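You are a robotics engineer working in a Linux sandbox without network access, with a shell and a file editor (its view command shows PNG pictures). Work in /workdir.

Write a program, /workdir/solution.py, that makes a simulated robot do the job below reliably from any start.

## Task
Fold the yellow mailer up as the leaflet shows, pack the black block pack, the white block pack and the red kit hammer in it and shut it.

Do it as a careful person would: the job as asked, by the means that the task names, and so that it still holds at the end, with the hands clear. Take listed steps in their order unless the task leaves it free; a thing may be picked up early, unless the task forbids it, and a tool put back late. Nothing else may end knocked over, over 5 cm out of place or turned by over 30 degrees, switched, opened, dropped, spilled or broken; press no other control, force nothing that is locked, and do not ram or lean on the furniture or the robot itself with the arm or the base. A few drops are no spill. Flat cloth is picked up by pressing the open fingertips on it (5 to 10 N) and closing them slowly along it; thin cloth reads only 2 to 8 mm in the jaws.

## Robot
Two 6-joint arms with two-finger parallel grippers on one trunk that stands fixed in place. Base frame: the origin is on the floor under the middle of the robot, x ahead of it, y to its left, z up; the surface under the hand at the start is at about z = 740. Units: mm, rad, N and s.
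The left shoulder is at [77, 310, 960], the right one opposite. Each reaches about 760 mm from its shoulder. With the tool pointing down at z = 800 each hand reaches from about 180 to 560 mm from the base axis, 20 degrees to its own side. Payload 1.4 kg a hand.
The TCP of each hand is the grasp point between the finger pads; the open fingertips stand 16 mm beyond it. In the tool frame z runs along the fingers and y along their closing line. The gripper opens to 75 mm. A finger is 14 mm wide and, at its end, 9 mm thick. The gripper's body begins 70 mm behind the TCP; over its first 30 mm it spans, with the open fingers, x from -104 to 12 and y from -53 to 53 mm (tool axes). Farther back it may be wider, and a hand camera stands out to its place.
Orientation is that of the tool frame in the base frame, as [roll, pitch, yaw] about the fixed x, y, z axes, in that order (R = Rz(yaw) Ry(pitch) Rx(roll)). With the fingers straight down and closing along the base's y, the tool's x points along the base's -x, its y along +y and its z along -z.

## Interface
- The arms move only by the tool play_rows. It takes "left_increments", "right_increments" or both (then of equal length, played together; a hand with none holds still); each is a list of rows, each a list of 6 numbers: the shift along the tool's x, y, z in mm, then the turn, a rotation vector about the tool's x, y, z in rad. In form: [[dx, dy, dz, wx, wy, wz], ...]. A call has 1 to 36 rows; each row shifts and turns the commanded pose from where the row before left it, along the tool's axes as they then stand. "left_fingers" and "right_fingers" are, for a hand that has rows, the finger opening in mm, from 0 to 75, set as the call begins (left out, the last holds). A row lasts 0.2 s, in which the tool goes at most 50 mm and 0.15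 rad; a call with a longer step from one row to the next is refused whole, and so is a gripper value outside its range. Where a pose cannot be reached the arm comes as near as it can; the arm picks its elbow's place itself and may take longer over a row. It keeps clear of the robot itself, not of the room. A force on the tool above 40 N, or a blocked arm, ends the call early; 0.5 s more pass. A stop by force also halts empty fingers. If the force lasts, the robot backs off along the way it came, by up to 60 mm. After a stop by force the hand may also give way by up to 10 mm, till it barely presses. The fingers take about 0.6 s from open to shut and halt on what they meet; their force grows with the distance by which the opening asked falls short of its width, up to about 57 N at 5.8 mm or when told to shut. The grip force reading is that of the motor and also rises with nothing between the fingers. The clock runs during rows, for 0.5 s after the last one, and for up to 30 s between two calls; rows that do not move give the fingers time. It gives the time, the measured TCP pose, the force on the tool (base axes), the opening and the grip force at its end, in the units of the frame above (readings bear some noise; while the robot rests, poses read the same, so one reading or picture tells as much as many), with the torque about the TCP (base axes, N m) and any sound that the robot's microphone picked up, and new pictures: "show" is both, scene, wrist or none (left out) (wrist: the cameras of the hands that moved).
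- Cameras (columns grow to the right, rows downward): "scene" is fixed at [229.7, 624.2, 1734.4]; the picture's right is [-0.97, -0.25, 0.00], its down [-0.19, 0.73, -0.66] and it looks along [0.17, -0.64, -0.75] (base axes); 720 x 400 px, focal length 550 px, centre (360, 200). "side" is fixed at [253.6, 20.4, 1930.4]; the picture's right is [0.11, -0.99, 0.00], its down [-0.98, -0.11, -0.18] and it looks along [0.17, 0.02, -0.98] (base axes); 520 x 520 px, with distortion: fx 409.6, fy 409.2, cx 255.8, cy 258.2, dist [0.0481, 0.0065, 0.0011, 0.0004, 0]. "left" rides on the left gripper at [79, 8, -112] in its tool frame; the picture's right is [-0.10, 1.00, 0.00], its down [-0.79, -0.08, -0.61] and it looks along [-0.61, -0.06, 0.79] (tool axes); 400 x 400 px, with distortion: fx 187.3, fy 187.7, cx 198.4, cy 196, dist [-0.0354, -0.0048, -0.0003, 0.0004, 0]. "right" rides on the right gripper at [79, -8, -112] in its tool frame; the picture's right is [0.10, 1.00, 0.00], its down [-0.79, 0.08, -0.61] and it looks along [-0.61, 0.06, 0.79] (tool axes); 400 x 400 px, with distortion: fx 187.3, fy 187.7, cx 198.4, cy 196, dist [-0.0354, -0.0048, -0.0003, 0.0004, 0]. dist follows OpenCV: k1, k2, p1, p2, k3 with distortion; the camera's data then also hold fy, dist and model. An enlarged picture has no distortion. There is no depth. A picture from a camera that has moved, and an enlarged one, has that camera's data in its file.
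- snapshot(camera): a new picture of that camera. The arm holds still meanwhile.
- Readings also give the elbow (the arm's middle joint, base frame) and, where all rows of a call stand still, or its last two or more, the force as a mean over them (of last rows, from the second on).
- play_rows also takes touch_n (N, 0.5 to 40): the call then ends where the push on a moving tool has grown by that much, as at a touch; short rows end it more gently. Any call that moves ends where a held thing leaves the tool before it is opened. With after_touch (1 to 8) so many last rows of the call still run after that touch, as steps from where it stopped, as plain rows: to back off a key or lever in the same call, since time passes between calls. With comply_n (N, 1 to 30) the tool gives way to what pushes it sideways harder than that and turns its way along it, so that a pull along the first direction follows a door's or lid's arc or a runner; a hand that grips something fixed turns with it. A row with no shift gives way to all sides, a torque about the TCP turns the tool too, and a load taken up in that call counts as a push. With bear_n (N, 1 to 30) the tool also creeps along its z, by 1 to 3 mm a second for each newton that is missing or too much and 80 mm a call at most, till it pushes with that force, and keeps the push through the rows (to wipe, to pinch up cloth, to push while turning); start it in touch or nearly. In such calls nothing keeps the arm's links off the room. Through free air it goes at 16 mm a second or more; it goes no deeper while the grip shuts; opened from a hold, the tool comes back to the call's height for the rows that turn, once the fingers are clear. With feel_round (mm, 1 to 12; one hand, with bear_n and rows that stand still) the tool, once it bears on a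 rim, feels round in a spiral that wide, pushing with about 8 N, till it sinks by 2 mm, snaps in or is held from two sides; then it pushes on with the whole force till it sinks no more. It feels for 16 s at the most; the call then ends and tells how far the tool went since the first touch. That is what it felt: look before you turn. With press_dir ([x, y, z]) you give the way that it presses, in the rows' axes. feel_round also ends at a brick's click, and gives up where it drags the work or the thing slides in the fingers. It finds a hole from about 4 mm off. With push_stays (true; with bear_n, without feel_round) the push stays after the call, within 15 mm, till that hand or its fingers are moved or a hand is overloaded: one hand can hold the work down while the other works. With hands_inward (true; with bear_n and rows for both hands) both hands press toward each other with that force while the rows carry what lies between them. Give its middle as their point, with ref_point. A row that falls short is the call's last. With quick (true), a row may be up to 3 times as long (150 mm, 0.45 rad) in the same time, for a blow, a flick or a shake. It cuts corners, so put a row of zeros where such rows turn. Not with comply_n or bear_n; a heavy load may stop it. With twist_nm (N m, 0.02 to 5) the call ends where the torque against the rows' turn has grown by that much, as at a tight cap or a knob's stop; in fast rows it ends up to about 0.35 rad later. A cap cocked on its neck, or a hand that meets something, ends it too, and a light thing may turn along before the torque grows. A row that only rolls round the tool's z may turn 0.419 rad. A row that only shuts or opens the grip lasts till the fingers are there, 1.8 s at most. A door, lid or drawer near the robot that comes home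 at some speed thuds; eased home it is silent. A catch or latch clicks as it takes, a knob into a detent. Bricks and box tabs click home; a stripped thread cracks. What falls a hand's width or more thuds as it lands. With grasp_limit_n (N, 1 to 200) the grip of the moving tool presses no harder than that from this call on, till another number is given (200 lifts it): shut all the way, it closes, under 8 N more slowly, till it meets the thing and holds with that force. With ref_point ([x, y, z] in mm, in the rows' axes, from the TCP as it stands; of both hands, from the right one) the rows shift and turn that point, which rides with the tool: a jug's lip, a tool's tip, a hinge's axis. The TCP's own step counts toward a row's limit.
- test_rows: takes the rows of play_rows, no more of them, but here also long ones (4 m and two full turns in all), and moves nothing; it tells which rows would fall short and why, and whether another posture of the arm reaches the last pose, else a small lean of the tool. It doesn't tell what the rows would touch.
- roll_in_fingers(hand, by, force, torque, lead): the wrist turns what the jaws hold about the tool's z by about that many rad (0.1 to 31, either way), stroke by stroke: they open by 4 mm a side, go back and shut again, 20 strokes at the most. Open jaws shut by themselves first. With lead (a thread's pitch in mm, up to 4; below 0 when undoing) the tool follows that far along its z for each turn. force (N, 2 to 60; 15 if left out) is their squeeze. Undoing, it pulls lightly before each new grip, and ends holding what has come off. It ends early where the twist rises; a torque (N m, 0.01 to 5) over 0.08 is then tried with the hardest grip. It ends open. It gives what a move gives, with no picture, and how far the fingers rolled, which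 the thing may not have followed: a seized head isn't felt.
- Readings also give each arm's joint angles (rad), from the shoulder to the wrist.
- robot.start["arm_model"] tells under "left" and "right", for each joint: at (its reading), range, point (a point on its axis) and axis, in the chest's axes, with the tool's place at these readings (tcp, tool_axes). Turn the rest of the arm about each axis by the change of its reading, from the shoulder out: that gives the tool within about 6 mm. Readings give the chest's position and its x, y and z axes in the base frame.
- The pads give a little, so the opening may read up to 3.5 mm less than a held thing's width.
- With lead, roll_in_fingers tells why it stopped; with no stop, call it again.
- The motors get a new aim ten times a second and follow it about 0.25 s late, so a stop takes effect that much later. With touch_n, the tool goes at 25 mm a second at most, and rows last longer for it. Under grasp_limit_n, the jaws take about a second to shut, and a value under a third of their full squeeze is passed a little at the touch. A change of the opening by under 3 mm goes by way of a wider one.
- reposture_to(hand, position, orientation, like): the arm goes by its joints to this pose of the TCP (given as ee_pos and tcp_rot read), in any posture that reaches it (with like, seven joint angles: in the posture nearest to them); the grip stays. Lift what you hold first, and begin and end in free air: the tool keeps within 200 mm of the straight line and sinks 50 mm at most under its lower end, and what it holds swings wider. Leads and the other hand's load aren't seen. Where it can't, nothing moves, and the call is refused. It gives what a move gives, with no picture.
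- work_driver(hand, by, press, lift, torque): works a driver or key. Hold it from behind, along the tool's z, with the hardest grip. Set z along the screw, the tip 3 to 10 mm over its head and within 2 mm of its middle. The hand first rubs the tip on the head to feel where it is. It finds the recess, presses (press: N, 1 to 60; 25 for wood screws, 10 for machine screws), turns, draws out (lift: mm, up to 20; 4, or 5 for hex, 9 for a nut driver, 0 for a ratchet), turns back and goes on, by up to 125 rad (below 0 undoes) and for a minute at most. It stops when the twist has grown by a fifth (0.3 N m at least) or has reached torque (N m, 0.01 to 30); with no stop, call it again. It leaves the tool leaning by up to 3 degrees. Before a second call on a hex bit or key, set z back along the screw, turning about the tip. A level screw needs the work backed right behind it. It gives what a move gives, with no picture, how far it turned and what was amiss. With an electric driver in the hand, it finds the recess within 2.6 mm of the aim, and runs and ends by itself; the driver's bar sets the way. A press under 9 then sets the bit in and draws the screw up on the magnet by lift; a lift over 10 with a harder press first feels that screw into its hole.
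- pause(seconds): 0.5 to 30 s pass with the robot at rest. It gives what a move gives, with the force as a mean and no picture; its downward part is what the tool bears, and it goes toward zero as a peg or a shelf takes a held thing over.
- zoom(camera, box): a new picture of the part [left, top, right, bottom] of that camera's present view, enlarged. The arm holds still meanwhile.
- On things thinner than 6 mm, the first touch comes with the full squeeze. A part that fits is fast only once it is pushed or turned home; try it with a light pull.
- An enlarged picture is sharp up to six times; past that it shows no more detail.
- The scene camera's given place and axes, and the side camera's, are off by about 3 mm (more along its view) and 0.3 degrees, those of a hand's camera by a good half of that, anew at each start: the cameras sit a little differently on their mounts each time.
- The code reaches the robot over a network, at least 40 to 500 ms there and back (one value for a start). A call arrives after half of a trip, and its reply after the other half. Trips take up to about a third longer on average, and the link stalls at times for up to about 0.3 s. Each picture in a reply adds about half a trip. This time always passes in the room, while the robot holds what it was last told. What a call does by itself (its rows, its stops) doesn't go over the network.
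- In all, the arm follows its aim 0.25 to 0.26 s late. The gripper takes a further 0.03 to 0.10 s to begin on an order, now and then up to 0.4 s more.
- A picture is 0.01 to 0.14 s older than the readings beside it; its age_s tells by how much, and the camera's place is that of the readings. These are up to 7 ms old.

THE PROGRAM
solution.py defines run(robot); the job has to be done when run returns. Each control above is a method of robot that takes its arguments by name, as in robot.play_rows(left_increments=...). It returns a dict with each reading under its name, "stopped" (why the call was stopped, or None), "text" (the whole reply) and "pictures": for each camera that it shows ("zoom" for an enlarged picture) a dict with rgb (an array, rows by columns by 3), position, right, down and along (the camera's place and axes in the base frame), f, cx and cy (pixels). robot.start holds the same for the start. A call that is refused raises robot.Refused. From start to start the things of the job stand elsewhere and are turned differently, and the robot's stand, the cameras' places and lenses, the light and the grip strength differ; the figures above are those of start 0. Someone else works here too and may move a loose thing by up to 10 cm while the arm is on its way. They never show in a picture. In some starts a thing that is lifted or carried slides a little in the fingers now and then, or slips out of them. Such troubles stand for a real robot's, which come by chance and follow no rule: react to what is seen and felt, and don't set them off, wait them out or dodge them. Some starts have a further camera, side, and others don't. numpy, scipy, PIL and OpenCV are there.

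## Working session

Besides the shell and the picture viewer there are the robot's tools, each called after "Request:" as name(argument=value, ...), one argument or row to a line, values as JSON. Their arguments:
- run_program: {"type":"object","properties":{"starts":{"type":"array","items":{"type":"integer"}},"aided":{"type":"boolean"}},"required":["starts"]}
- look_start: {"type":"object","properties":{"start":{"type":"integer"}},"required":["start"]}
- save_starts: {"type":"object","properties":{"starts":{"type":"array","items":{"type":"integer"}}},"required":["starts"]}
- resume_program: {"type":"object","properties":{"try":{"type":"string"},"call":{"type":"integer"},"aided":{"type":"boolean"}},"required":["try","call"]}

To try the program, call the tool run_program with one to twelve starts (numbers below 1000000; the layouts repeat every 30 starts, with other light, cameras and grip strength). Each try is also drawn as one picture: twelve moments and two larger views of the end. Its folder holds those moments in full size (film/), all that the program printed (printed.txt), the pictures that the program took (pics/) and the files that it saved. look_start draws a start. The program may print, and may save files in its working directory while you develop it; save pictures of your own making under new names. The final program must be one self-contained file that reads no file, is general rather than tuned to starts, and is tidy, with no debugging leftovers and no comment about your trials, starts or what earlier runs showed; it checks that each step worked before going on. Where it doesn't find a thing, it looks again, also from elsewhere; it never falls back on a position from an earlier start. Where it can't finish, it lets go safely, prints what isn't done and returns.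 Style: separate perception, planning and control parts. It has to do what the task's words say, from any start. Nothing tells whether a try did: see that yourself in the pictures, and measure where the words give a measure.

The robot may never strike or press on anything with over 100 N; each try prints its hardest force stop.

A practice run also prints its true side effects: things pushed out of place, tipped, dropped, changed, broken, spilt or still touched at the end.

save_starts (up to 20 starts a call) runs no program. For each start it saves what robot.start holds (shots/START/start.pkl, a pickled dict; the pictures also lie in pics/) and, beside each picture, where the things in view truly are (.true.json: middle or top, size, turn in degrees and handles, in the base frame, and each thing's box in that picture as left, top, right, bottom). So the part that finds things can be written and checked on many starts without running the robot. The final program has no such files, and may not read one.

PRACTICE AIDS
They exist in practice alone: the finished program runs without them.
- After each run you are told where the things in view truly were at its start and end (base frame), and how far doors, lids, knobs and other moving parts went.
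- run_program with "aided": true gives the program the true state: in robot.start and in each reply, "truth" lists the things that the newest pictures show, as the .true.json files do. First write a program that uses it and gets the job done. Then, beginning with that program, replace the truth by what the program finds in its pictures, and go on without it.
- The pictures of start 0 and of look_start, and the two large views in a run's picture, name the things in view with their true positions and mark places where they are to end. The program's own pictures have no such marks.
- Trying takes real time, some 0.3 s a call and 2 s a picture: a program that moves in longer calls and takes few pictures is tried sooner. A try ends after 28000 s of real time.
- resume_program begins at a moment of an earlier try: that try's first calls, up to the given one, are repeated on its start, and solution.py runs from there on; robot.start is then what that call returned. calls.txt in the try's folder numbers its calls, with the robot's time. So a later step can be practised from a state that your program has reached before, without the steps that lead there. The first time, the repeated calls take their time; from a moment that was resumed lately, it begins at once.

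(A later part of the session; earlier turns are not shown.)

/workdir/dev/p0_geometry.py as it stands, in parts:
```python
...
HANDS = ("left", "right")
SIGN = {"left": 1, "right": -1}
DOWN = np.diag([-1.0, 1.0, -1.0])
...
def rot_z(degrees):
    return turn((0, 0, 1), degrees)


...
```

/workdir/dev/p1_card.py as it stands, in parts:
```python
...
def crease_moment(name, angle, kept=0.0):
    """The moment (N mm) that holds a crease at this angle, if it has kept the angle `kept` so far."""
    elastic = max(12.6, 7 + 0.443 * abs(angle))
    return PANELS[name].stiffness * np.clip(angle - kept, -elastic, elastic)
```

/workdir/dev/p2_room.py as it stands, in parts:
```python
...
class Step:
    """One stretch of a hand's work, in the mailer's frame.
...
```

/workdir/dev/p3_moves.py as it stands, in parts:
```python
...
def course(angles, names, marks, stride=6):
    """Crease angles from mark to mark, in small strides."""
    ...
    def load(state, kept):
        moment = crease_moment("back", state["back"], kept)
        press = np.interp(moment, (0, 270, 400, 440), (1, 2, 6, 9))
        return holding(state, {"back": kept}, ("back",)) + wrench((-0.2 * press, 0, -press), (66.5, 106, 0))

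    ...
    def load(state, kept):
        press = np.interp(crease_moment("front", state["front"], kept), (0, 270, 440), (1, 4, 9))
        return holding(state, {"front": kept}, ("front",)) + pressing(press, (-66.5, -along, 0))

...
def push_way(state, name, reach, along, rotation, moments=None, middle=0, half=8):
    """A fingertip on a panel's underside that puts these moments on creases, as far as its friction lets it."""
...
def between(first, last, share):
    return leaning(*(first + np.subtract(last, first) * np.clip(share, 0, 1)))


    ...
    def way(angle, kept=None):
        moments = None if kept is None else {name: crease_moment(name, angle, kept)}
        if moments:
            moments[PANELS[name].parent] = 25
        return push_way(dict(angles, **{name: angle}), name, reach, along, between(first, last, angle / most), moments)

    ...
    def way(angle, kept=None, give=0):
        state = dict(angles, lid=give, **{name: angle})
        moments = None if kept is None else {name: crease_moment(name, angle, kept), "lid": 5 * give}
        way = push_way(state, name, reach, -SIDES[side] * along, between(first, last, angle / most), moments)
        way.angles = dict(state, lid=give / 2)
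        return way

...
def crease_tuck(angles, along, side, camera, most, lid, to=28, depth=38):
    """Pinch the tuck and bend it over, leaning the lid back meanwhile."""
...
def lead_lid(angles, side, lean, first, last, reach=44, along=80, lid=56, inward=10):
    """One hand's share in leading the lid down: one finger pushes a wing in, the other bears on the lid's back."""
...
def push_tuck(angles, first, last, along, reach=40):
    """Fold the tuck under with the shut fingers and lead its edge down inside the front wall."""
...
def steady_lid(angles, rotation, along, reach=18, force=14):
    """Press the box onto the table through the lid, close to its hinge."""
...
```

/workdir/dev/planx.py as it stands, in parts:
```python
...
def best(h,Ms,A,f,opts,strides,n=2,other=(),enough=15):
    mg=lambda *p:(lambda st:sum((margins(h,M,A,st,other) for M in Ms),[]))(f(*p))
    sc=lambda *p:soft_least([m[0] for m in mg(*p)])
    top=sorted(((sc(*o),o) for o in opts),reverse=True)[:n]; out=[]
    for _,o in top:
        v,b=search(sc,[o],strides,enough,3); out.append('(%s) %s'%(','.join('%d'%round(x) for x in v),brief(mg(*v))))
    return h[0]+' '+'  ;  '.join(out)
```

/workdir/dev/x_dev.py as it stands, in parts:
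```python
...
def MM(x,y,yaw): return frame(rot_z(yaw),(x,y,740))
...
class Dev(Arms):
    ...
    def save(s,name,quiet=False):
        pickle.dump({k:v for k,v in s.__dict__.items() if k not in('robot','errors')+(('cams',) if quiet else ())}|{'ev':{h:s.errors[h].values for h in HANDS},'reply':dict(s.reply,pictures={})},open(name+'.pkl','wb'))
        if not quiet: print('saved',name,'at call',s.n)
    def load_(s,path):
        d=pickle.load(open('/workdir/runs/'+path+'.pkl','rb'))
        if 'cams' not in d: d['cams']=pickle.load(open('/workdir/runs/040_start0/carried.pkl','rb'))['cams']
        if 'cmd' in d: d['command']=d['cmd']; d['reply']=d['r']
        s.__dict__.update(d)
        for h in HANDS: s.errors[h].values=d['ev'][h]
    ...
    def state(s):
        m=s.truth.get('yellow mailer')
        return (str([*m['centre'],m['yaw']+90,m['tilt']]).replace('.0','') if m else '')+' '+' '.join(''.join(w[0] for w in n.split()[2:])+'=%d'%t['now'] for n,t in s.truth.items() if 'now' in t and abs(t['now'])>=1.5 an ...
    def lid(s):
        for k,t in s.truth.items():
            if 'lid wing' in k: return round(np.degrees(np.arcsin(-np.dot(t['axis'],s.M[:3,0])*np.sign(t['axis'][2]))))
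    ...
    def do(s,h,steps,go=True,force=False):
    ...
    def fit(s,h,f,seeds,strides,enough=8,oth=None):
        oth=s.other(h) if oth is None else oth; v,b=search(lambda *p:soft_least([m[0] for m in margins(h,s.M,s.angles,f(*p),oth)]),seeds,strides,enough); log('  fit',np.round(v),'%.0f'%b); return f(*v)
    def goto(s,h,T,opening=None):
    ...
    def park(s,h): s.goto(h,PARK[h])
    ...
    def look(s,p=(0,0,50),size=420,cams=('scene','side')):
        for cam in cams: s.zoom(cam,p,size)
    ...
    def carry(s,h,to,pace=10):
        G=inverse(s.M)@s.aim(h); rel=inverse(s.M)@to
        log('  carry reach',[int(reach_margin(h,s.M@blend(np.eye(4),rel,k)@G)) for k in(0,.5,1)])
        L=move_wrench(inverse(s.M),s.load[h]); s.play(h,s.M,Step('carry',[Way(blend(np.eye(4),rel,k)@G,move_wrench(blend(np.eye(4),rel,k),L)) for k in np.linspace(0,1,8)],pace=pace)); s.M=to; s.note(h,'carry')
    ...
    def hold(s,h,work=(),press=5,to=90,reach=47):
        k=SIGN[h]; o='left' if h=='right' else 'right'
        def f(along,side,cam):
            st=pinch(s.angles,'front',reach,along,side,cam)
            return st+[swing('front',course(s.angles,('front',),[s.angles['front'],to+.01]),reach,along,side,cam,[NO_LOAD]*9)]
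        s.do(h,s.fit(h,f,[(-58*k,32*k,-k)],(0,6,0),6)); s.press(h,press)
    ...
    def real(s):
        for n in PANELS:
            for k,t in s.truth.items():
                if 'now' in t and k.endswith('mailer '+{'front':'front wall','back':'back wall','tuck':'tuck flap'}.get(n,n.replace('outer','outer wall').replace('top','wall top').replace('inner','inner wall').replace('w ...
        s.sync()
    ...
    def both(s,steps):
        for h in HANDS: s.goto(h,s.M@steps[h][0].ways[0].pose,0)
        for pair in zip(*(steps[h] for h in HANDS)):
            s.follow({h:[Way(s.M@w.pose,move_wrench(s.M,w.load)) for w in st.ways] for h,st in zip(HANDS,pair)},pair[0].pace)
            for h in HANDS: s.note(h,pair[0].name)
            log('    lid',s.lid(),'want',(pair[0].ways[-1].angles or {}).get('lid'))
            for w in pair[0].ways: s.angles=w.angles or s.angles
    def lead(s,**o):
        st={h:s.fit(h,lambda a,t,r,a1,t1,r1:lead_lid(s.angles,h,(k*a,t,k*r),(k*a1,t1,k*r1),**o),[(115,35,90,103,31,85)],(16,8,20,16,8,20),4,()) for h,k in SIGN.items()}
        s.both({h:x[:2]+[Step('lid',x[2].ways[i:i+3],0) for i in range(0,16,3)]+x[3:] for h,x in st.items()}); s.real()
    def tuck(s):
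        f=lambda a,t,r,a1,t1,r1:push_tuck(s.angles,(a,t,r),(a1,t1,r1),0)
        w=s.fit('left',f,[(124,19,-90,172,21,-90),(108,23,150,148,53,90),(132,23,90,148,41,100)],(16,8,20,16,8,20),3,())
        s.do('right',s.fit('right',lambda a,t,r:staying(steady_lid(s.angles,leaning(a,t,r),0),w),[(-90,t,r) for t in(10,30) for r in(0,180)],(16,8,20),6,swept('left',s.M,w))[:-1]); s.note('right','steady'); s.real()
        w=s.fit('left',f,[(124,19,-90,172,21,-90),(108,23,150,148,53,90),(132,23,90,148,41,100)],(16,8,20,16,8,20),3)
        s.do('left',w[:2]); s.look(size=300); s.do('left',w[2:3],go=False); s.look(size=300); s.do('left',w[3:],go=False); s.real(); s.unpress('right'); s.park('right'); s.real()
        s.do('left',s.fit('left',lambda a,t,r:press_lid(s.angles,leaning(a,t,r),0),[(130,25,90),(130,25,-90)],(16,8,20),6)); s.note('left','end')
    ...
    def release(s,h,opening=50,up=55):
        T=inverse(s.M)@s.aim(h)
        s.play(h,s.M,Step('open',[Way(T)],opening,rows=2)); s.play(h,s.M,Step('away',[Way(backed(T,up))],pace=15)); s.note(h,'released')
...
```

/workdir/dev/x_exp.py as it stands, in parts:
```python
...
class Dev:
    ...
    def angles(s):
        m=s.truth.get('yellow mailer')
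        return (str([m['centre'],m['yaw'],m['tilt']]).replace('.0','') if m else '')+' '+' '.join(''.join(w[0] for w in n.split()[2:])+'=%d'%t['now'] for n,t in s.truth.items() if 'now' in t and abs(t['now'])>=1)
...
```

```bash
cd /workdir; cat dev/p3_moves.py
```

```text
# ---------------------------------------------------------------- planning: the moves that fold card

SETTING = 12


def pressing(force, point):
    return wrench((0, 0, -force), point)


def jaws(panel, reach, along, lean, side, camera):
    """Fingertips at `reach` from a crease and `along` it, lying in a plane that stands `lean` degrees off `panel`.

    The fingers point at the crease, slanted by `side` toward its +y; `camera` is the sign of the camera's y."""
    return panel @ frame(rot_y(-lean), (reach, along, 0)) @ frame(rot_z(-side) @ pointing((-1, 0, 0), (0, camera, 0)))


def shifted(pose, shift):
    return frame(origin=shift) @ pose


def backed(pose, distance):
    return pose @ frame(origin=(0, 0, -distance))


def span(angles, name, along, side, camera, lean, press=14, length=None, play=5):
    """Lift a flap off the table: one fingertip pins the card behind the crease, the other takes the flap's edge."""
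    crease = crease_frames(angles)[name]
    outward = crease[:3, 0]
    edge = (length or PANELS[name].length) + play
    opening = min(75, edge - 1)
    start = jaws(crease, edge - opening / 2, along, 88, side, camera)
    heel = apply(crease, (edge - opening - 9 + play / 2, along, 1.6))
    middle = start[:3, 3]
    touch = ("table", *PANELS)

    def turned(degrees):
        return hinge(heel, crease[:3, 1], -degrees) @ start

    up = dict(angles, **{name: lean})
    swing = [Way(turned(a), pressing(press, heel), dict(angles, **{name: a})) for a in np.linspace(4, lean, 12)]
    free = shifted(turned(lean), 5 * (UP - outward))
    return [
        Step("over", [Way(shifted(start, z * UP), angles=angles) for z in (60, 11)], opening, touch=touch),
        Step("press", [Way(start), Way(start, pressing(press, middle))], opening, pace=3, touch=touch),
        Step("close", [Way(start, pressing(press, middle))], 0, 70, grip=15, touch=touch, rows=9),
        Step("span", swing, None, 70, touch=touch),
        Step("open", [Way(turned(lean), pressing(2, heel), up), Way(free)], 75, touch=touch),
        Step("away", [Way(shifted(turned(0.7 * lean), 60 * UP), angles=dict(angles, **{name: set_angle(lean)}))], 75,
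             pace=20, touch=touch),
    ]


def seize(angles, name, to, depth, along, side, camera, grips=(200,), length=None, press=0):
    """Pinch a raised flap with jaws that stand at the angle `to`; as they shut, the flap rises to that angle."""
    crease = crease_frames(dict(angles, **{name: 0}))[name]
    length = length or PANELS[name].length
    rest = angles[name]
    touch = ("table", name, PANELS[name].parent)

    def width(angle):
        return depth * np.tan(np.radians(to - angle)) + CARD

    def pose(angle, offset):
        edge = crease @ frame(origin=(length * cos(angle), 0, length * sin(angle)))
        return jaws(edge @ frame(rot_y(-to), rot_y(-to) @ (0, 0, offset - CARD / 2)), -depth, along, 0, side, camera)

    opening = min(75, max(26, width(rest) + 14))
    start = pose(rest, width(rest) / 2)
    load = pressing(press, apply(crease, (0, along, 0)))
    steps = [Step("over", [Way(backed(start, 60), angles=angles), Way(backed(start, 20))], opening, touch=touch),
             Step("down", [Way(start)], opening, pace=5, touch=touch),
             Step("close", [Way(start, load)], 0, width(rest), grip=12, touch=touch, rows=5)]
    marks = np.linspace(rest, to, len(grips) + 1)
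    for grip, low, high in zip(grips, marks, marks[1:]):
        ways = [Way(pose(a, width(a) / 2), load, dict(angles, **{name: a})) for a in np.linspace(low, high, 6)]
        steps.append(Step("squeeze", ways, 0, width(high), grip=grip, touch=touch))
    return steps


def swing(name, course, reach, along, side, camera, loads, touch=()):
    """Carry a pinched panel through a course of crease angles."""
    ways = [Way(jaws(crease_frames(angles)[name], reach, along, 0, side, camera), load, angles)
            for angles, load in zip(course, loads)]
    return Step("swing", ways, None, 3, touch=(name, *touch))


def let_go(way, name, opening=30, distance=55):
    return [Step("let go", [Way(way.pose, angles=way.angles)], opening, touch=(name,), rows=2),
            Step("away", [Way(backed(way.pose, distance))], opening, pace=15, touch=(name,))]


def course(angles, names, marks, stride=6):
    """Crease angles from mark to mark, in small strides."""
    marks = np.array(marks, float).reshape(len(marks), -1)
    rows = [marks[0]]
    for a, b in zip(marks, marks[1:]):
        rows += list(np.linspace(a, b, int(np.ceil(abs(b - a).max() / stride)) + 1)[1:])
    return [dict(angles, **dict(zip(names, row))) for row in rows]


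def holding(angles, kept, names):
    """The moments that hold these creases at their angles."""
    frames = crease_frames(angles)
    return wrench(moment=sum(-frames[n][:3, 1] * crease_moment(n, angles[n], kept.get(n, 0)) for n in names))


def raise_back_wall(angles, side=26, reach=40, along=-50, to=52, last=-45):
    """Swing the back wall far over by its left ear, so that it springs back to nearly upright."""
    ear = "left back ear"
    marks = [(0, to), (30, 35), (60, 15), (90, 0), (115, -15), (135, 0.7 * last), (148, last)]
    over = course(angles, ("back", ear), marks)
    back = course(angles, ("back", ear), [marks[-1], (120, -22), (92, -8)], 10)[1:]

    def load(state, kept):
        moment = crease_moment("back", state["back"], kept)
        press = np.interp(moment, (0, 270, 400, 440), (1, 2, 6, 9))
        return holding(state, {"back": kept}, ("back",)) + wrench((-0.2 * press, 0, -press), (66.5, 106, 0))

    there, home = (swing(ear, part, reach, along, side, 1, [load(state, kept) for state in part])
                   for part, kept in ((over, 0), (back, 86)))
    there.hold = SETTING
    return seize(angles, ear, to, PANELS[ear].length - reach, along, side, 1) + [there, home]


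def raise_front_wall(angles, along, side, camera, to=88, depth=24):
    """Swing the front wall far over, so that it springs back to nearly upright."""
    over = course(angles, ("front",), [to, 152])
    back = course(angles, ("front",), [152, 88], 10)[1:]
    reach = PANELS["front"].length - depth

    def load(state, kept):
        press = np.interp(crease_moment("front", state["front"], kept), (0, 270, 440), (1, 4, 9))
        return holding(state, {"front": kept}, ("front",)) + pressing(press, (-66.5, -along, 0))

    grips = (20, 32, 200) if to - angles["front"] > 50 else (200,)
    there, home = (swing("front", part, reach, along, side, camera, [load(state, kept) for state in part])
                   for part, kept in ((over, 0), (back, 86)))
    there.hold = SETTING
    return seize(angles, "front", to, depth, along, side, camera, grips) + [there, home]


def stand_up(angles, name, along, side, camera, press, depth=17):
    """Pinch a flap that stands a little off the table and fold it past upright; it ends held at its ease."""
    states = course(angles, (name,), [68, 102]) + course(angles, (name,), [102, 60], 14)[1:]
    foot = apply(crease_frames(angles)[name], (0, along, 0))
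    loads = [holding(state, {name: 0 if i < 7 else 50}, (name,)) + pressing(press, foot) for i, state in enumerate(states)]
    return seize(angles, name, 68, depth, along, side, camera, (24, 200), press=press) + [
        swing(name, states, PANELS[name].length - depth, along, side, camera, loads)]


def pinch(angles, name, reach, along, side, camera, opening=36):
    """Take hold of a panel that stands free."""
    pose = jaws(crease_frames(angles)[name], reach, along, 0, side, camera)
    return [Step("over", [Way(backed(pose, 70), angles=angles), Way(backed(pose, 35))], opening),
            Step("down", [Way(pose)], opening, pace=7, touch=(name,)),
            Step("close", [Way(pose)], 0, 3, grip=200, touch=(name,), rows=6)]


def fingertip_on(panel, reach, along, rotation, middle=0, half=8):
    """The pose in which a fingertip, turned so, touches a panel's underside at this point.

    The tip lies within `half` of `middle` on the closing line: by default it is that of the shut fingers."""
    normal = panel[:3, 2]
    support = abs(normal @ rotation) @ (7, half, 0)
    return frame(rotation, apply(panel, (reach, along, -CARD / 2)) - support * normal - middle * rotation[:, 1])


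def leaning(toward, tilt, roll):
    """A hand that leans by `tilt` toward a heading; with no roll its camera is on the upper side."""
    return rot_z(toward) @ rot_y(tilt) @ DOWN @ rot_z(roll)


def push_way(state, name, reach, along, rotation, moments=None, middle=0, half=8):
    """A fingertip on a panel's underside that puts these moments on creases, as far as its friction lets it."""
    frames = crease_frames(state)
    panel = frames[name]
    pose = fingertip_on(panel, reach, along, rotation, middle, half)
    if not moments:
        return Way(pose, angles=state)
    point = apply(panel, (reach, along, 0))
    normal, slide = moments[name] / reach * panel[:3, 2], np.zeros(3)
    for other, moment in moments.items():
        if other != name:
            lever = np.cross(point - frames[other][:3, 3], frames[other][:3, 1])
            flat = lever - lever @ panel[:3, 2] * panel[:3, 2]
            slide += flat * (moment - lever @ normal) / (flat @ flat + 100)
    slide *= min(1, 0.65 * np.linalg.norm(normal) / (np.linalg.norm(slide) + 1e-9))
    return Way(pose, wrench(normal + slide, point), state)


def between(first, last, share):
    return leaning(*(first + np.subtract(last, first) * np.clip(share, 0, 1)))


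def push_round(angles, name, first, last, most, reach, along, hold=0):
    """Push an ear or a wing round with the shut fingers, and ease off as it springs back."""
    kept, rest = (0.654 if hold else 0.557) * most - 7, angles.get(name, 0)
    along = np.copysign(along, PANELS[name].corners[:, 1].mean())

    def way(angle, kept=None):
        moments = None if kept is None else {name: crease_moment(name, angle, kept)}
        if moments:
            moments[PANELS[name].parent] = 25
        return push_way(dict(angles, **{name: angle}), name, reach, along, between(first, last, angle / most), moments)

    start, end = way(rest - 17).pose, way(kept - 17).pose
    there = Step("push", [way(a, rest) for a in np.linspace(rest, most, 18)], 0, touch=(name,))
    there.hold = hold
    beside = shifted(start, 26 * crease_frames(angles)[name][:3, 0])
    return [Step("over", [Way(backed(beside, 60), angles=angles), Way(backed(beside, 30)), Way(beside), Way(start)], 0), there,
            Step("back", [way(a, kept) for a in np.linspace(most, kept, 6)], 0, touch=(name,)),
            Step("away", [Way(end), Way(backed(end, 70))], 0, pace=15, touch=(name,))]


def crease_wing(angles, side, first, last, most=124, reach=44, along=48):
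    """Push a wing of the lid well round. The lid gives way at first, and must be back up when the wing nears the rim."""
    name = f"{side} wing"
    kept, rest = set_angle(most), angles.get(name, 0)

    def way(angle, kept=None, give=0):
        state = dict(angles, lid=give, **{name: angle})
        moments = None if kept is None else {name: crease_moment(name, angle, kept), "lid": 5 * give}
        way = push_way(state, name, reach, -SIDES[side] * along, between(first, last, angle / most), moments)
        way.angles = dict(state, lid=give / 2)
        return way

    start, end = way(rest - 17).pose, way(kept - 20).pose
    beside = shifted(start, 26 * crease_frames(angles)[name][:3, 0])
    there = [way(a, rest, np.interp(a, (0, 15, 45, 80, 105), (6, 24, 20, 4, 0))) for a in np.linspace(rest, most, 20)]
    return [Step("over", [Way(backed(beside, 50), angles=angles), Way(backed(beside, 25)), Way(beside), Way(start)], 0),
            Step("push", there, 0, touch=(name,)),
            Step("back", [way(a, kept) for a in np.linspace(most, kept, 6)], 0, touch=(name,)),
            Step("away", [Way(end), Way(backed(end, 60))], 0, pace=15, touch=(name,))]


def crease_tuck(angles, along, side, camera, most, lid, to=28, depth=38):
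    """Pinch the tuck and bend it over, leaning the lid back meanwhile."""
    reach = PANELS["tuck"].length - depth
    over = course(angles, ("tuck", "lid"), [(to, angles.get("lid", 0)), (most, lid)])
    kept = set_angle(most) + 8
    back = course(angles, ("tuck", "lid"), [(most, lid), (kept, 0)], 10)[1:]

    def load(state, kept):
        frames = crease_frames(state)
        push = (crease_moment("lid", state["lid"]) - crease_moment("tuck", state["tuck"], kept)) / PANELS["lid"].length
        return holding(state, {"tuck": kept}, ("tuck",)) + wrench(push * frames["lid"][:3, 2], frames["tuck"][:3, 3])

    there, home = (swing("tuck", part, reach, along, side, camera, [load(state, k) for state in part], ("lid",))
                   for part, k in ((over, 0), (back, kept)))
    there.hold = SETTING
    return (seize(angles, "tuck", to, depth, along, side, camera) + [there, home]
            + let_go(home.ways[-1], "tuck", 40, depth + 15))


def lead_lid(angles, side, lean, first, last, reach=44, along=80, lid=56, inward=10):
    """One hand's share in leading the lid down: one finger pushes a wing in, the other bears on the lid's back."""
    s, name = SIDES[side], f"{side} wing"
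    opening = reach + 2

    def way(angle, inward, behind, load=0.0):
        turned = 90 + np.degrees(np.arctan2(inward, reach))
        state = dict(angles, lid=angle, **{f"{x} wing": max(turned, angles[f"{x} wing"]) for x in SIDES})
        panel = crease_frames(state)["lid"]
        pitch = np.interp(angle, (0, lid), (first, last))
        rotation = rot_y(-pitch) @ rot_x(-s * lean) @ DOWN @ rot_z(-90 * s)
        back = apply(panel, (along, s * (98 - inward + 7), -CARD / 2 - behind))
        rear = opening / 2 * rotation[:, 1] * np.sign(rotation[0, 1])
        force = (0, -s * crease_moment(name, state[name], angles[name]) / reach, 0) + load * panel[:3, 2]
        return Way(frame(rotation, back - rear), wrench(force, back - rear), state)

    start, top, end = way(0, -38, 9), angles.get("lid", 0), way(lid, inward, 0)
    free = way(lid, -26, 8).pose
    touch = (name, "lid")
    return [Step("over", [Way(backed(start.pose, 30), angles=angles), Way(start.pose)], opening),
            Step("wings", [way(top, x, 9) for x in np.linspace(-30, inward + 4, 6)], opening, pace=7, touch=touch),
            Step("lid", [way(a, inward + 4 * (1 - a / lid), 0, 1) for a in np.linspace(top + 2, lid, 10)], opening,
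                 pace=7, touch=touch, rows=22),
            Step("away", [Way(end.pose), Way(free), Way(backed(free, 30))], opening, touch=touch)]


def roll_wall(angles, side, flat_tilt, tilt, along, low=50):
    """Push a side flap up and over the ears from below, then straddle it and squeeze its tabs into their slots."""
    s = SIDES[side]
    names = [f"{side} {part}" for part in ("outer", "top", "inner")]
    touch = (*names, f"{side} front ear", f"{side} back ear")

    def way(outer, top, inner, lean, opening, pushing=1.0):
        state = dict(angles, **dict(zip(names, (outer, top, inner))))
        frames = crease_frames(state)
        panel = frames[names[2]]
        rotation = rot_x(-s * lean) @ rot_y(-np.interp(outer, (15, 70), (flat_tilt, tilt))) @ DOWN
        reach = np.interp(outer + top + inner, (30, 70, 200, 270), (55, 52, 52, 45))
        point = apply(panel, (reach, -s * along, 0))
        arms = [np.cross(point - frames[n][:3, 3], (s, 0, 0))[1:] for n in names[::2]]
        moments = -np.interp(outer, (0, 80, 90), (50, 170, 290)), -np.interp(top, (0, 14), (0, 140))
        force = np.r_[0, np.linalg.lstsq(np.array(arms), moments, rcond=0.2)[0]]
        pose = fingertip_on(panel, reach, -s * along, rotation, -s * (opening / 2 + 4), 4)
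        return Way(pose, wrench(pushing * force, point), state)

    def stretch(name, first, last, count, **options):
        return Step(name, [way(*row) for row in np.linspace(first, last, count + 1)[1:]], last[4], touch=touch, **options)

    marks = [(20, 5, 4, low, 0, 1), (54, 7, 7, 23, 0, 1), (71, 7, 7, 23, 75, 1), (90, 12, 12, 23, 75, 1),
             (90, 45, 14, 23, 75, 1), (90, 78, 14, 23, 75, 1), (90, 86, 44, 10, 75, 1),
             (90, 88, 60, 4, 50, 0.6), (90, 90, 74, 0, 27, 0.3), (90, 90, 90, 0, 8, 0)]
    under = way(*marks[0]).pose
    under = shifted(under, (0, 0, 16 - under[2, 3]))
    squeeze = stretch("squeeze", marks[-2], marks[-1], 3, grip=200, rows=9)
    squeeze.fingers = 0
    end = squeeze.ways[-1].pose
    high = shifted(end, 16 * UP)
    return [
        Step("over", [Way(shifted(under, (0, s * 55, z)), angles=angles) for z in (50, 0)], 0),
        Step("under", [Way(under)], 0, touch=touch),
        *(stretch("roll", a, b, 1 + (a[4] == b[4]) * int(sum(b[:3]) - sum(a[:3])) // 7) for a, b in zip(marks, marks[1:-1])), squeeze,
        Step("again", [Way(end), Way(high)], 14, touch=touch, rows=3),
        Step("grip", [Way(high)], 0, 8, grip=12, touch=touch, rows=6),
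        Step("seat", [Way(high, pressing(11, end[:3, 3])), Way(end, pressing(22, end[:3, 3]))], None, 8, pace=4, touch=touch),
        Step("ease", [Way(end)], None, 8, touch=touch),
        Step("let go", [Way(end)], 36, touch=touch, rows=2),
        Step("away", [Way(backed(end, d)) for d in (40, 80)], 36, pace=15, touch=touch)]


def press_on(angles, point, rotation, opening, force, touch=("table", *PANELS)):
    """Set the fingertips down on a point and press."""
    pose = frame(rotation, np.add(point, (0, 0, abs(rotation[2]) @ (7, opening / 2 + 8, 0))))
    return [Step("over", [Way(shifted(pose, z * UP), angles=angles) for z in (60, 12)], opening, touch=touch),
            Step("press", [Way(pose), Way(pose, pressing(force, point))], opening, pace=3, touch=touch)]


def push_tuck(angles, first, last, along, reach=40):
    """Fold the tuck under with the shut fingers and lead its edge down inside the front wall."""
    lid = angles["lid"]
    states = course(angles, ("lid", "tuck"), [(lid, 0), (lid + 2, 40), (lid + 2, 90), (52, 117), (62, 117), (68, 113)], 5)

    def way(state, pushing=True):
        moments = {"tuck": crease_moment("tuck", state["tuck"]), "lid": crease_moment("lid", state["lid"]) + 40}
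        return push_way(state, "tuck", reach, along, between(first, last, state["tuck"] / 117), moments if pushing else None)

    start, end = way(dict(states[0], tuck=-20), False).pose, way(states[-1], False).pose
    return [Step("over", [Way(backed(start, 50), angles=angles), Way(start)], 0),
            Step("fold", [way(state) for state in states[:-4]], 0, touch=("tuck",)),
            Step("enter", [way(state) for state in states[-4:]], 0, touch=("tuck",)),
            Step("away", [Way(end), Way(shifted(end, (-18, 0, 5))), Way(shifted(end, (-28, 0, 70)))], 0, touch=("tuck",))]


def press_lid(angles, rotation, along, reach=112, force=8):
    """Press the lid shut and keep it down until its crease has set."""
    def way(lid, push):
        state = dict(angles, lid=lid, tuck=np.interp(lid, (62, 90), (106, 90)))
        panel = crease_frames(state)["lid"]
        return Way(fingertip_on(panel, reach, along, rotation), pressing(push, apply(panel, (reach, along, 0))), state)

    start, end = way(angles["lid"] - 8, 0).pose, way(90, 0).pose
    down = Step("shut", [way(lid, 4) for lid in np.linspace(angles["lid"], 90, 8)] + [way(90, force)], 0, pace=6, touch=("lid", "tuck"))
    down.hold = SETTING
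    return [Step("over", [Way(shifted(start, 40 * UP), angles=angles), Way(start)], 0), down,
            Step("away", [Way(end), Way(shifted(end, 70 * UP))], 0, pace=6, touch=("lid", "tuck"))]


def steady_lid(angles, rotation, along, reach=18, force=14):
    """Press the box onto the table through the lid, close to its hinge."""
    panel = crease_frames(angles)["lid"]
    pose = fingertip_on(panel, reach, along, rotation)
    load = wrench(force * np.array([-sin(15), 0, -cos(15)]), apply(panel, (reach, along, 0)))
    return [Step("over", [Way(shifted(pose, -d * panel[:3, 2]), angles=angles) for d in (50, 10)], 0, touch=("lid",)),
            Step("press", [Way(pose), Way(pose, load)], 0, pace=3, touch=("lid",))]


def lean_on_wall(angles, rotation, along, force=18, reach=56):
    def way(back, push):
        state = dict(angles, back=back, lid=min(0, 1.8 * (150 - back)))
        panel = crease_frames(state)["back"]
        load = wrench(push * np.array([-sin(11), 0, -cos(11)]), apply(panel, (reach, along, 0)))
        return Way(fingertip_on(panel, reach, along, rotation), load, state)
    start = way(138, 0).pose
    down = Step("lean", [way(140, 5)] + [way(a, f) for a, f in zip(np.linspace(142, 158, 5), np.linspace(8, force, 5))], 0, pace=4, touch=("back", "lid"))
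    return [Step("over", [Way(backed(start, d), angles=dict(angles,back=140)) for d in (60, 12)], 0, touch=("back",)), down,
            Step("off", [way(150, 8), way(142, 2), Way(start), Way(backed(start, 70))], 0, pace=6, touch=("back", "lid"))]


def right_back_wall(angles, side, rotation, reach=34, along=60):
    """Nudge the back wall upright by a wing of the lid, so that its ears no longer prop up the side wall's rim."""
    name = f"{side} wing"

    def way(back, bend):
        state = dict(angles, back=back, lid=angles.get("lid", 0) + bend, **{name: angles.get(name, 0) + bend})
        return push_way(state, name, reach, -SIDES[side] * along, rotation, {name: 3 * max(bend, 0)})

    start = way(76, -4).pose
    beside = shifted(start, (0, SIDES[side] * 40, 0))
    return [Step("over", [Way(backed(beside, 30), angles=dict(angles, back=80)), Way(beside), Way(start)], 0),
            Step("nudge", [way(82, 0), way(88, 4), way(88, 14), way(88, 0)], 0, pace=6, touch=(name,)),
            Step("away", [Way(start), Way(beside), Way(backed(beside, 30))], 0, pace=15, touch=(name,))]


def press_rim(angles, side, tilt, along, force=20):
    """Press a double wall down by its rim, so that its tabs click home."""
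    point = (along, SIDES[side] * 101, 75)
    touch = [f"{side} {part}" for part in ("outer", "top", "inner", "front ear", "back ear")]
    steps = press_on(angles, point, rot_y(-tilt) @ DOWN, 0, force, touch)
    steps[0].ways[0].pose = backed(steps[0].ways[1].pose, 25)
    on = steps[1].ways[0].pose
    return steps + [Step("off", [Way(on), Way(backed(on, 35))], 0, pace=6, touch=touch)]
```

```bash
cd /workdir; cat dev/x_dev.py; cat dev/mk.sh dev/show.sh dev/planx.py
```

```text
# ---------------------------------------------------------------- dev harness
import pickle,sys,os
sys.path.insert(0,'/workdir/dev')
import geo
np.set_printoptions(precision=1,suppress=True,linewidth=200)
LOG=open('log.txt','w')
def log(*a): print(*a,file=LOG,flush=True)
def aim(az,tilt,roll=0): return rot_z(az)@rot_y(-tilt)@rot_z(roll)@DOWN
def MM(x,y,yaw): return frame(rot_z(yaw),(x,y,740))
def brief(o,n=2): return ' | '.join('%d %s@%s'%x for x in sorted(o)[:n])
class Dev(Arms):
    def __init__(s,robot):
        super().__init__(robot); s.n=0; s.angles={}; s.truth={t['name']:t for t in robot.start['truth']}
    def save(s,name,quiet=False):
        pickle.dump({k:v for k,v in s.__dict__.items() if k not in('robot','errors')+(('cams',) if quiet else ())}|{'ev':{h:s.errors[h].values for h in HANDS},'reply':dict(s.reply,pictures={})},open(name+'.pkl','wb'))
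        if not quiet: print('saved',name,'at call',s.n)
    def load_(s,path):
        d=pickle.load(open('/workdir/runs/'+path+'.pkl','rb'))
        if 'cams' not in d: d['cams']=pickle.load(open('/workdir/runs/040_start0/carried.pkl','rb'))['cams']
        if 'cmd' in d: d['command']=d['cmd']; d['reply']=d['r']
        s.__dict__.update(d)
        for h in HANDS: s.errors[h].values=d['ev'][h]
    def call(s,name,**k):
        s.n+=1; r=super().call(name,**k)
        if 'time' in r:
            for l in r['text'].split('\n'):
                if not l.startswith(('stops so far','time:','left_','right_','chest ','left joints allow','right joints allow')): log('   TEXT',l)
        if 'truth' in r: s.truth={t['name']:t for t in r['truth']}
        if 'time' in r: s.save('a%d'%s.n,True)
        return r
    def sync(s):
        t=s.truth['yellow mailer']; s.M=MM(*t['centre'][:2],t['yaw']+90)
    def state(s):
        m=s.truth.get('yellow mailer')
        return (str([*m['centre'],m['yaw']+90,m['tilt']]).replace('.0','') if m else '')+' '+' '.join(''.join(w[0] for w in n.split()[2:])+'=%d'%t['now'] for n,t in s.truth.items() if 'now' in t and abs(t['now'])>=1.5 and s.shown(n,t['now']))
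    def lid(s):
        for k,t in s.truth.items():
            if 'lid wing' in k: return round(np.degrees(np.arcsin(-np.dot(t['axis'],s.M[:3,0])*np.sign(t['axis'][2]))))
    def shown(s,n,v):
        s.last=getattr(s,'last',{}); new=abs(s.last.get(n,0)-v)>=1.5
        if new: s.last[n]=v
        return new
    def note(s,h,name):
        t=(inverse(s.M)@s.tip(h)); g=inverse(s.M)@s.aim(h); q=s.joints(h); tq=np.radians(solve_joints(h,s.command[h])[0]-q)*JOINT_STIFFNESS
        J=np.array([joint_torques(h,q,wrench(e,s.tip(h)[:3,3])) for e in s.M[:3,:3].T]).T; W=1/np.array([.5,.5,.5,.15,.15,.15]); f=np.linalg.lstsq(J*W[:,None],tq*W,rcond=None)[0]
        log(s.n,name,h[0],np.round(t[:3,3]).astype(int),'err',np.round(t[:3,3]-g[:3,3]).astype(int),'%.0fdeg'%gap(t,g)[1],'f',f,'w',s.width(h),'|',s.state())
    def things(s):
        s.seen=getattr(s,'seen',{}); s.seen.update({k:v for k,v in s.truth.items() if 'pack' in k or 'hammer' in k})
        return np.array([(*apply(MM(*t['centre'][:2],t['yaw']),(a*(t['size'][0]/2-8),b*(t['size'][1]/2-8),12)),3) for k,t in s.seen.items() if not k.startswith('goal') for a in np.linspace(-1,1,6) for b in np.linspace(-1,1,4)]).reshape(-1,4)
    def other(s,h): return np.vstack([s.balls('left' if h=='right' else 'right'),s.things()])
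    def do(s,h,steps,go=True,force=False):
        o=margins(h,s.M,s.angles,steps,s.other(h))
        if min(o)[0]<4: log('  plan',brief(o))
        if min(o)[0]<-3 and not force: raise RuntimeError('plan')
        if go: s.goto(h,s.M@steps[0].ways[0].pose,steps[0].fingers)
        for st in steps:
            s.play(h,s.M,st)
            if st.name not in('over','press','open','away'): s.note(h,st.name)
            for w in st.ways: s.angles=w.angles or s.angles
    def fit(s,h,f,seeds,strides,enough=8,oth=None):
        oth=s.other(h) if oth is None else oth; v,b=search(lambda *p:soft_least([m[0] for m in margins(h,s.M,s.angles,f(*p),oth)]),seeds,strides,enough); log('  fit',np.round(v),'%.0f'%b); return f(*v)
    def goto(s,h,T,opening=None):
        a=s.aim(h); best=None; oth=s.other(h)
        for st in [[T]]+[[shifted(a,z*UP),shifted(T,z2*UP),T] for z,z2 in((40,40),(0,80),(80,0),(100,100),(160,160))]+[[shifted(a,60*UP),PARK[h],shifted(T,60*UP),T]]:
            q=[solve_joints(h,x)[0] for x in [a]+st]; m=99
            if len(st)>1 and min(reach_margin(h,x) for x in st[:-1])<6: continue
            for qa,qb in zip(q,q[1:]):
                B=arm_balls(h,np.linspace(qa,qb,12),75 if opening is None else opening); m=min(m,card_gap(moved_balls(inverse(s.M),B),[s.angles])[0],plate_gap(B[:,:HAND_COUNT])-10,ball_gap(B,oth)-15)
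            if best is None or m>best[0]+3: best=(m,st)
            if m>15: break
        if best[0]<8: log('  TRANSIT',round(best[0]))
        if best[0]<-6: raise RuntimeError('transit')
        s.glide(h,best[1],opening); s.resync(h)
    def resync(s,h):
        q=solve_joints(h,s.command[h])[0]; e=gap(s.command[h],read_tip(s.reply,h))
        if e[0]>8 or e[1]>2:
            log('  RESYNC',q-s.joints(h)); raise RuntimeError('resync'); T=s.command[h]@inverse(TIP)
            s.call('reposture_to',hand=h,position=T[:3,3].tolist(),orientation=Rotation.from_matrix(T[:3,:3]).as_euler('xyz').tolist(),like=list(s.reply[h+'_joint angles']))
    def park(s,h): s.goto(h,PARK[h])
    def zoom(s,cam,p,size):
        c=s.cams[cam]; q=apply(inverse(geo.camT(c)),apply(s.M,p)); uv=geo.pix(c,q); r=size/2*c['f']/q[2]; H,W=c['rgb'].shape[:2]; rx=r*W/H
        return s.call('zoom',camera=cam,box=[int(max(0,uv[0]-rx)),int(max(0,uv[1]-r)),int(min(W,uv[0]+rx)),int(min(H,uv[1]+r))])['pictures']['zoom']
    def look(s,p=(0,0,50),size=420,cams=('scene','side')):
        for cam in cams: s.zoom(cam,p,size)
    def eye(s,h): s.call('zoom',camera=h,box=[0,0,400,400])
    def mount(s,h):
        k=SIGN[h]; u,_,v=np.linalg.svd(np.array([[-.1*k,1,0],[-.79,-.08*k,-.61],[-.61,-.06*k,.79]]).T); return inverse(TIP)@frame(u@v,(79,8*k,-112))
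    def peek(s,h,p,d,dist,half=70,rolls=range(0,360,45)):
        def f(roll,a,b):
            return [Step('look',[Way(frame(pointing(-unit(d),(1,0.01,0))@rot_z(roll)@rot_x(a)@rot_y(b),np.add(p,dist*unit(d)))@inverse(s.mount(h)),angles=s.angles)],75)]
        st=s.fit(h,f,[(r,0,0) for r in rolls],(20,8,8),10); s.goto(h,s.M@st[0].ways[0].pose,75); s.call('pause',seconds=.5)
        q=apply(inverse(s.tip(h)@s.mount(h))@s.M,p); uv=q[:2]/q[2]*187+(198,196); r=half*187/q[2]
        return s.call('zoom',camera=h,box=[int(np.clip(x,0,400)) for x in(*(uv-r),*(uv+r))])
    def carry(s,h,to,pace=10):
        G=inverse(s.M)@s.aim(h); rel=inverse(s.M)@to
        log('  carry reach',[int(reach_margin(h,s.M@blend(np.eye(4),rel,k)@G)) for k in(0,.5,1)])
        L=move_wrench(inverse(s.M),s.load[h]); s.play(h,s.M,Step('carry',[Way(blend(np.eye(4),rel,k)@G,move_wrench(blend(np.eye(4),rel,k),L)) for k in np.linspace(0,1,8)],pace=pace)); s.M=to; s.note(h,'carry')
    def drag(s,h,xy,f=9,at=(0,0)):
        G=frame(pointing((0,0,-1),s.M[:3,:3].T@(-1,0,0)),(*at,3)); d=s.M[:3,:3].T@np.r_[xy-s.M[:2,3],0]; t=('table',*PANELS)
        s.do(h,[Step('over',[Way(shifted(G,60*UP)),Way(shifted(G,10*UP))],0,touch=t),Step('press',[Way(G),Way(G,pressing(f,G[:3,3]))],0,pace=3,touch=t),
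           Step('drag',[Way(shifted(G,k*d),wrench(unit(d)*.33*(f+1)-f*UP,G[:3,3]+k*d)) for k in(0,1)],0,pace=8,touch=t),Step('off',[Way(shifted(G,d),pressing(f/2,G[:3,3]+d)),Way(shifted(G,d)),Way(shifted(G,d+50*UP))],0,touch=t)]); s.sync()
    def hold(s,h,work=(),press=5,to=90,reach=47):
        k=SIGN[h]; o='left' if h=='right' else 'right'
        def f(along,side,cam):
            st=pinch(s.angles,'front',reach,along,side,cam)
            return st+[swing('front',course(s.angles,('front',),[s.angles['front'],to+.01]),reach,along,side,cam,[NO_LOAD]*9)]
        s.do(h,s.fit(h,f,[(-58*k,32*k,-k)],(0,6,0),6)); s.press(h,press)
    def press(s,h,f):
        T=inverse(s.M)@s.aim(h); s.play(h,s.M,Step('press',[Way(T,pressing(f,T[:3,3]))])); s.note(h,'pressed')
    def real(s):
        for n in PANELS:
            for k,t in s.truth.items():
                if 'now' in t and k.endswith('mailer '+{'front':'front wall','back':'back wall','tuck':'tuck flap'}.get(n,n.replace('outer','outer wall').replace('top','wall top').replace('inner','inner wall').replace('wing','lid wing'))): s.angles[n]=t['now']
        s.sync()
    def ear(s,h,e):
        k=SIGN[h]; f=lambda a0,t0,r0,a1,t1,r1:push_round(s.angles,f'{h} {e} ear',(k*a0,t0,k*r0),(k*a1,t1,k*r1),146 if (h,e)==('left','back') else 138,48,24,SETTING)
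        s.do(h,s.fit(h,f,[(100,30,180,90,45,180),(100,5,0,74,30,0),(104,42,90,134,56,90),(116,34,30,174,18,80),(72,46,75,144,56,110)],(16,8,20,16,8,20),6)); s.real()
    def nudge(s,h):
        k=SIGN[h]; s.do(h,s.fit(h,lambda a,t,r:right_back_wall(s.angles,h,leaning(k*a,t,k*r)),[(90,43,70),(98,80,80)],(16,8,20),3)); s.real()
    def rim(s,h):
        s.do(h,s.fit(h,lambda t,u:press_rim(s.angles,h,t,u),[(28,-10)],(4,0),3)); s.real()
    def wing(s,h):
        k=SIGN[h]; f=lambda a0,t0,r0,a1,t1,r1:crease_wing(s.angles,h,(k*a0,t0,k*r0),(k*a1,t1,k*r1))
        st=s.fit(h,f,[(98,58,85,112,50,90),(98,50,80,112,52,90)],(16,8,20,16,8,20),3); w=st[1].ways
        s.do(h,[st[0]]+[Step('push',w[i:i+4],0,touch=st[1].touch) for i in range(0,20,4)]+st[2:]); s.real()
    def flap(s,h,look=()):
        o='left' if h=='right' else 'right'; k=SIGN[h]
        st=s.fit(h,lambda a,b,c:roll_wall(s.angles,h,a,b,c),[(0,24,-8)],(0,4,0),3)
        G=inverse(s.M)@s.aim(o); L=move_wrench(inverse(s.M),s.load[o]); up=hinge((0,-k*108,0),(k,0,0),11)
        s.play(o,s.M,Step('tip',[Way(G),Way(up@G)],pace=6)); s.note(o,'tipped')
        s.do(h,st[:2])
        s.play(o,s.M,Step('tip',[Way(G),Way(G,L)],pace=6)); s.note(o,'down')
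        for i,x in enumerate(st[2:]):
            s.do(h,[x],go=False,force=True)
            if i in look: s.eye(h)
            if abs((inverse(s.M)@s.tip(h))[2,3]-(inverse(s.M)@s.aim(h))[2,3])>32: s.look(size=300); raise RuntimeError('stuck')
        s.real()
    def both(s,steps):
        for h in HANDS: s.goto(h,s.M@steps[h][0].ways[0].pose,0)
        for pair in zip(*(steps[h] for h in HANDS)):
            s.follow({h:[Way(s.M@w.pose,move_wrench(s.M,w.load)) for w in st.ways] for h,st in zip(HANDS,pair)},pair[0].pace)
            for h in HANDS: s.note(h,pair[0].name)
            log('    lid',s.lid(),'want',(pair[0].ways[-1].angles or {}).get('lid'))
            for w in pair[0].ways: s.angles=w.angles or s.angles
    def lead(s,**o):
        st={h:s.fit(h,lambda a,t,r,a1,t1,r1:lead_lid(s.angles,h,(k*a,t,k*r),(k*a1,t1,k*r1),**o),[(115,35,90,103,31,85)],(16,8,20,16,8,20),4,()) for h,k in SIGN.items()}
        s.both({h:x[:2]+[Step('lid',x[2].ways[i:i+3],0) for i in range(0,16,3)]+x[3:] for h,x in st.items()}); s.real()
    def tuck(s):
        f=lambda a,t,r,a1,t1,r1:push_tuck(s.angles,(a,t,r),(a1,t1,r1),0)
        w=s.fit('left',f,[(124,19,-90,172,21,-90),(108,23,150,148,53,90),(132,23,90,148,41,100)],(16,8,20,16,8,20),3,())
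        s.do('right',s.fit('right',lambda a,t,r:staying(steady_lid(s.angles,leaning(a,t,r),0),w),[(-90,t,r) for t in(10,30) for r in(0,180)],(16,8,20),6,swept('left',s.M,w))[:-1]); s.note('right','steady'); s.real()
        w=s.fit('left',f,[(124,19,-90,172,21,-90),(108,23,150,148,53,90),(132,23,90,148,41,100)],(16,8,20,16,8,20),3)
        s.do('left',w[:2]); s.look(size=300); s.do('left',w[2:3],go=False); s.look(size=300); s.do('left',w[3:],go=False); s.real(); s.unpress('right'); s.park('right'); s.real()
        s.do('left',s.fit('left',lambda a,t,r:press_lid(s.angles,leaning(a,t,r),0),[(130,25,90),(130,25,-90)],(16,8,20),6)); s.note('left','end')
    def unpress(s,h):
        T=inverse(s.M)@s.aim(h); s.play(h,s.M,Step('off',[Way(T),Way(shifted(T,12*UP)),Way(shifted(T,60*UP))]))
    def release(s,h,opening=50,up=55):
        T=inverse(s.M)@s.aim(h)
        s.play(h,s.M,Step('open',[Way(T)],opening,rows=2)); s.play(h,s.M,Step('away',[Way(backed(T,up))],pace=15)); s.note(h,'released')
PARK={h:frame(aim(0,10),[330,-500 if h=='right' else 250,980]) for h in HANDS}
#!/bin/bash
cd /workdir; cat dev/p[0-9]_*.py dev/x_dev.py - > solution.py
#!/bin/bash
# show.sh [cols] [H] : log and zoom montage of the newest run
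r=$(ls -d /workdir/runs/* | tail -1); cut -c1-190 $r/log.txt; cd $r/pics 2>/dev/null || exit; python3 /workdir/dev/mont.py /workdir/pics/m.png ${1:-4} ${2:-300} $(ls *zoom.png | tail -${3:-16})
import glob,os
os.chdir('/tmp')
exec(''.join(open(f).read() for f in sorted(glob.glob('/workdir/dev/p[0-9]_*.py')))+open('/workdir/dev/x_dev.py').read())
import itertools as it
def best(h,Ms,A,f,opts,strides,n=2,other=(),enough=15):
    mg=lambda *p:(lambda st:sum((margins(h,M,A,st,other) for M in Ms),[]))(f(*p))
    sc=lambda *p:soft_least([m[0] for m in mg(*p)])
    top=sorted(((sc(*o),o) for o in opts),reverse=True)[:n]; out=[]
    for _,o in top:
        v,b=search(sc,[o],strides,enough,3); out.append('(%s) %s'%(','.join('%d'%round(x) for x in v),brief(mg(*v))))
    return h[0]+' '+'  ;  '.join(out)
```

```bash
cd /workdir; python3 - <<'E'
import re
p='dev/p3_moves.py'; s=open(p).read()
s=s.replace("@ DOWN @ rot_z(-90 * s)","@ DOWN @ rot_z(90 * s)")
s=s.replace('''def push_tuck(angles, first, last, along, reach=40):''','''def push_tuck(angles, first, last, along, reach=45):''')
s=s.replace('''    lid = angles["lid"]
    states = course(angles, ("lid", "tuck"), [(lid, 0), (lid + 2, 40), (lid + 2, 90), (52, 117), (62, 117), (68, 113)], 5)
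''','''    lid, rest = angles["lid"], angles["tuck"]
    states = course(angles, ("lid", "tuck"), [(lid, rest), (lid + 2, 90), (52, 114), (62, 114), (70, 110)], 5)
''')
s=s.replace('''crease_moment("tuck", state["tuck"]), "lid": crease_moment("lid", state["lid"]) + 40}
        return push_way(state, "tuck", reach, along, between(first, last, state["tuck"] / 117), moments if pushing else None)

    start, end = way(dict(states[0], tuck=-20), False).pose''','''crease_moment("tuck", state["tuck"], rest), "lid": crease_moment("lid", state["lid"], lid - 10)}
        share = (state["tuck"] - rest) / (114 - rest)
        return push_way(state, "tuck", reach, along, between(first, last, share), moments if pushing else None)

    start, end = way(dict(states[0], tuck=rest - 25), False).pose''')
s=s.replace("def steady_lid(angles, rotation, along, reach=18, force=14):","def steady_lid(angles, rotation, along, reach=28, force=8):")
open(p,'w').write(s)
E
cat > /tmp/a.py <<'E'
exec(open('/workdir/dev/planx.py').read())
d=pickle.load(open('/workdir/runs/075_start0/wings.pkl','rb')); A=d['angles']; print({k:round(v) for k,v in A.items()})
for M in (MM(406,-152,-9),MM(400,-100,0),MM(380,-60,0)):
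  print(M[:2,3])
  for h in HANDS:
    print(best(h,[M],A,lambda l,a,b:lead_lid(A,h,l,a,b),[(56,0,45),(45,20,40),(65,0,40)],(8,10,10),2))
  B=dict(A,lid=45,tuck=50); B['left wing']=B['right wing']=90
  print('tuck',best('left',[M],B,lambda a,t,r,a1,t1,r1:push_tuck(B,(a,t,r),(a1,t1,r1),0),[(124,19,-90,172,21,-90),(108,23,150,148,53,90),(132,23,90,148,41,100)],(16,8,20,16,8,20),3))
E
time python3 /tmp/a.py
```

```text
{'front': 90, 'back': 91, 'lid': 0, 'left front ear': 90, 'left back ear': 90, 'left wing': 60, 'left outer': 90, 'left top': 79, 'left inner': 100, 'right front ear': 90, 'right outer': 90, 'tuck': 0, 'right back ear': 90, 'right wing': 62, 'right top': 84, 'right inner': 96}
[ 406. -152.]
l (61,0,30) 9 lid@away | 9 lid@lid  ;  (62,0,30) 9 lid@away | 9 lid@lid
r (53,0,8) 1 reach@away | 2 tuck@lid  ;  (48,0,32) 2 tuck@lid | 2 reach@away
tuck l (112,19,-90,172,29,-110) -2 front@away | -2 front@enter  ;  (148,79,80,148,41,80) -3 front@away | -3 front@enter  ;  (108,63,110,148,37,90) -3 front@away | -3 front@enter
[ 400. -100.]
l (61,0,30) 9 lid@away | 9 lid@lid  ;  (62,0,30) 9 lid@away | 9 lid@lid
r (53,72,8) 1 tuck@lid | 2 reach@away  ;  (48,0,35) 2 tuck@lid | 3 tuck@wings
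tuck l (152,19,-190,172,13,-90) -2 front@away | -2 front@enter  ;  (148,9,90,156,45,100) -4 front@away | -4 front@enter  ;  (156,11,100,148,45,90) -3 front@away | -3 front@enter
[380. -60.]
l (61,0,30) 9 lid@away | 9 lid@lid  ;  (62,0,30) 9 lid@away | 9 lid@lid
r (56,-2,20) 8 tuck@lid | 8 reach@away  ;  (57,68,20) 5 tuck@lid | 6 right wing@wings
tuck l (172,19,-170,172,11,-90) -2 front@away | -2 front@enter  ;  (148,9,90,156,45,95) -3 front@away | -3 front@enter  ;  (172,7,115,148,45,90) -3 front@away | -3 front@enter
real	0m40.073s
user	0m33.228s
sys	0m0.319s
```

```bash
cd /workdir; python3 - <<'E'
p='dev/x_dev.py'; s=open(p).read()
a=s.index("    def lead(s,**o):"); b=s.index("    def tuck(s):")
s=s[:a]+'''    def lead(s,**o):
        st={h:s.fit(h,lambda l,a,b:lead_lid(s.angles,h,l,a,b,**o),[(56,0,30)],(8,10,10),4,()) for h,k in SIGN.items()}
        s.both({h:x[:2]+[Step('lid',x[2].ways[i:i+2],x[2].fingers,pace=7) for i in range(0,10,2)]+x[3:] for h,x in st.items()}); s.real(); s.angles['lid']=s.lid()
    def crease(s,h='left'):
        s.do(h,s.fit(h,lambda a,sd:crease_tuck(s.angles,a,sd,1,85,-10),[(65,-30)],(0,6),4)); s.real()
'''+s[b:]
s=s.replace("for h in HANDS: s.goto(h,s.M@steps[h][0].ways[0].pose,0)","for h in HANDS: s.goto(h,s.M@steps[h][0].ways[0].pose,steps[h][0].fingers)")
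open(p,'w').write(s)
E
dev/mk.sh <<'E'
def run(robot):
    d=Dev(robot); d.load_('075_start0/wings'); d.real()
    d.hold('right',to=91); d.carry('right',MM(385,-90,-3))
    d.crease(); d.look((60,0,150),420,('scene',)); d.park('left'); d.release('right'); d.park('right'); d.real(); d.save('creased')
    d.lead(); d.look((0,0,100),420); d.save('led')
E
```

```text
(no output)
```

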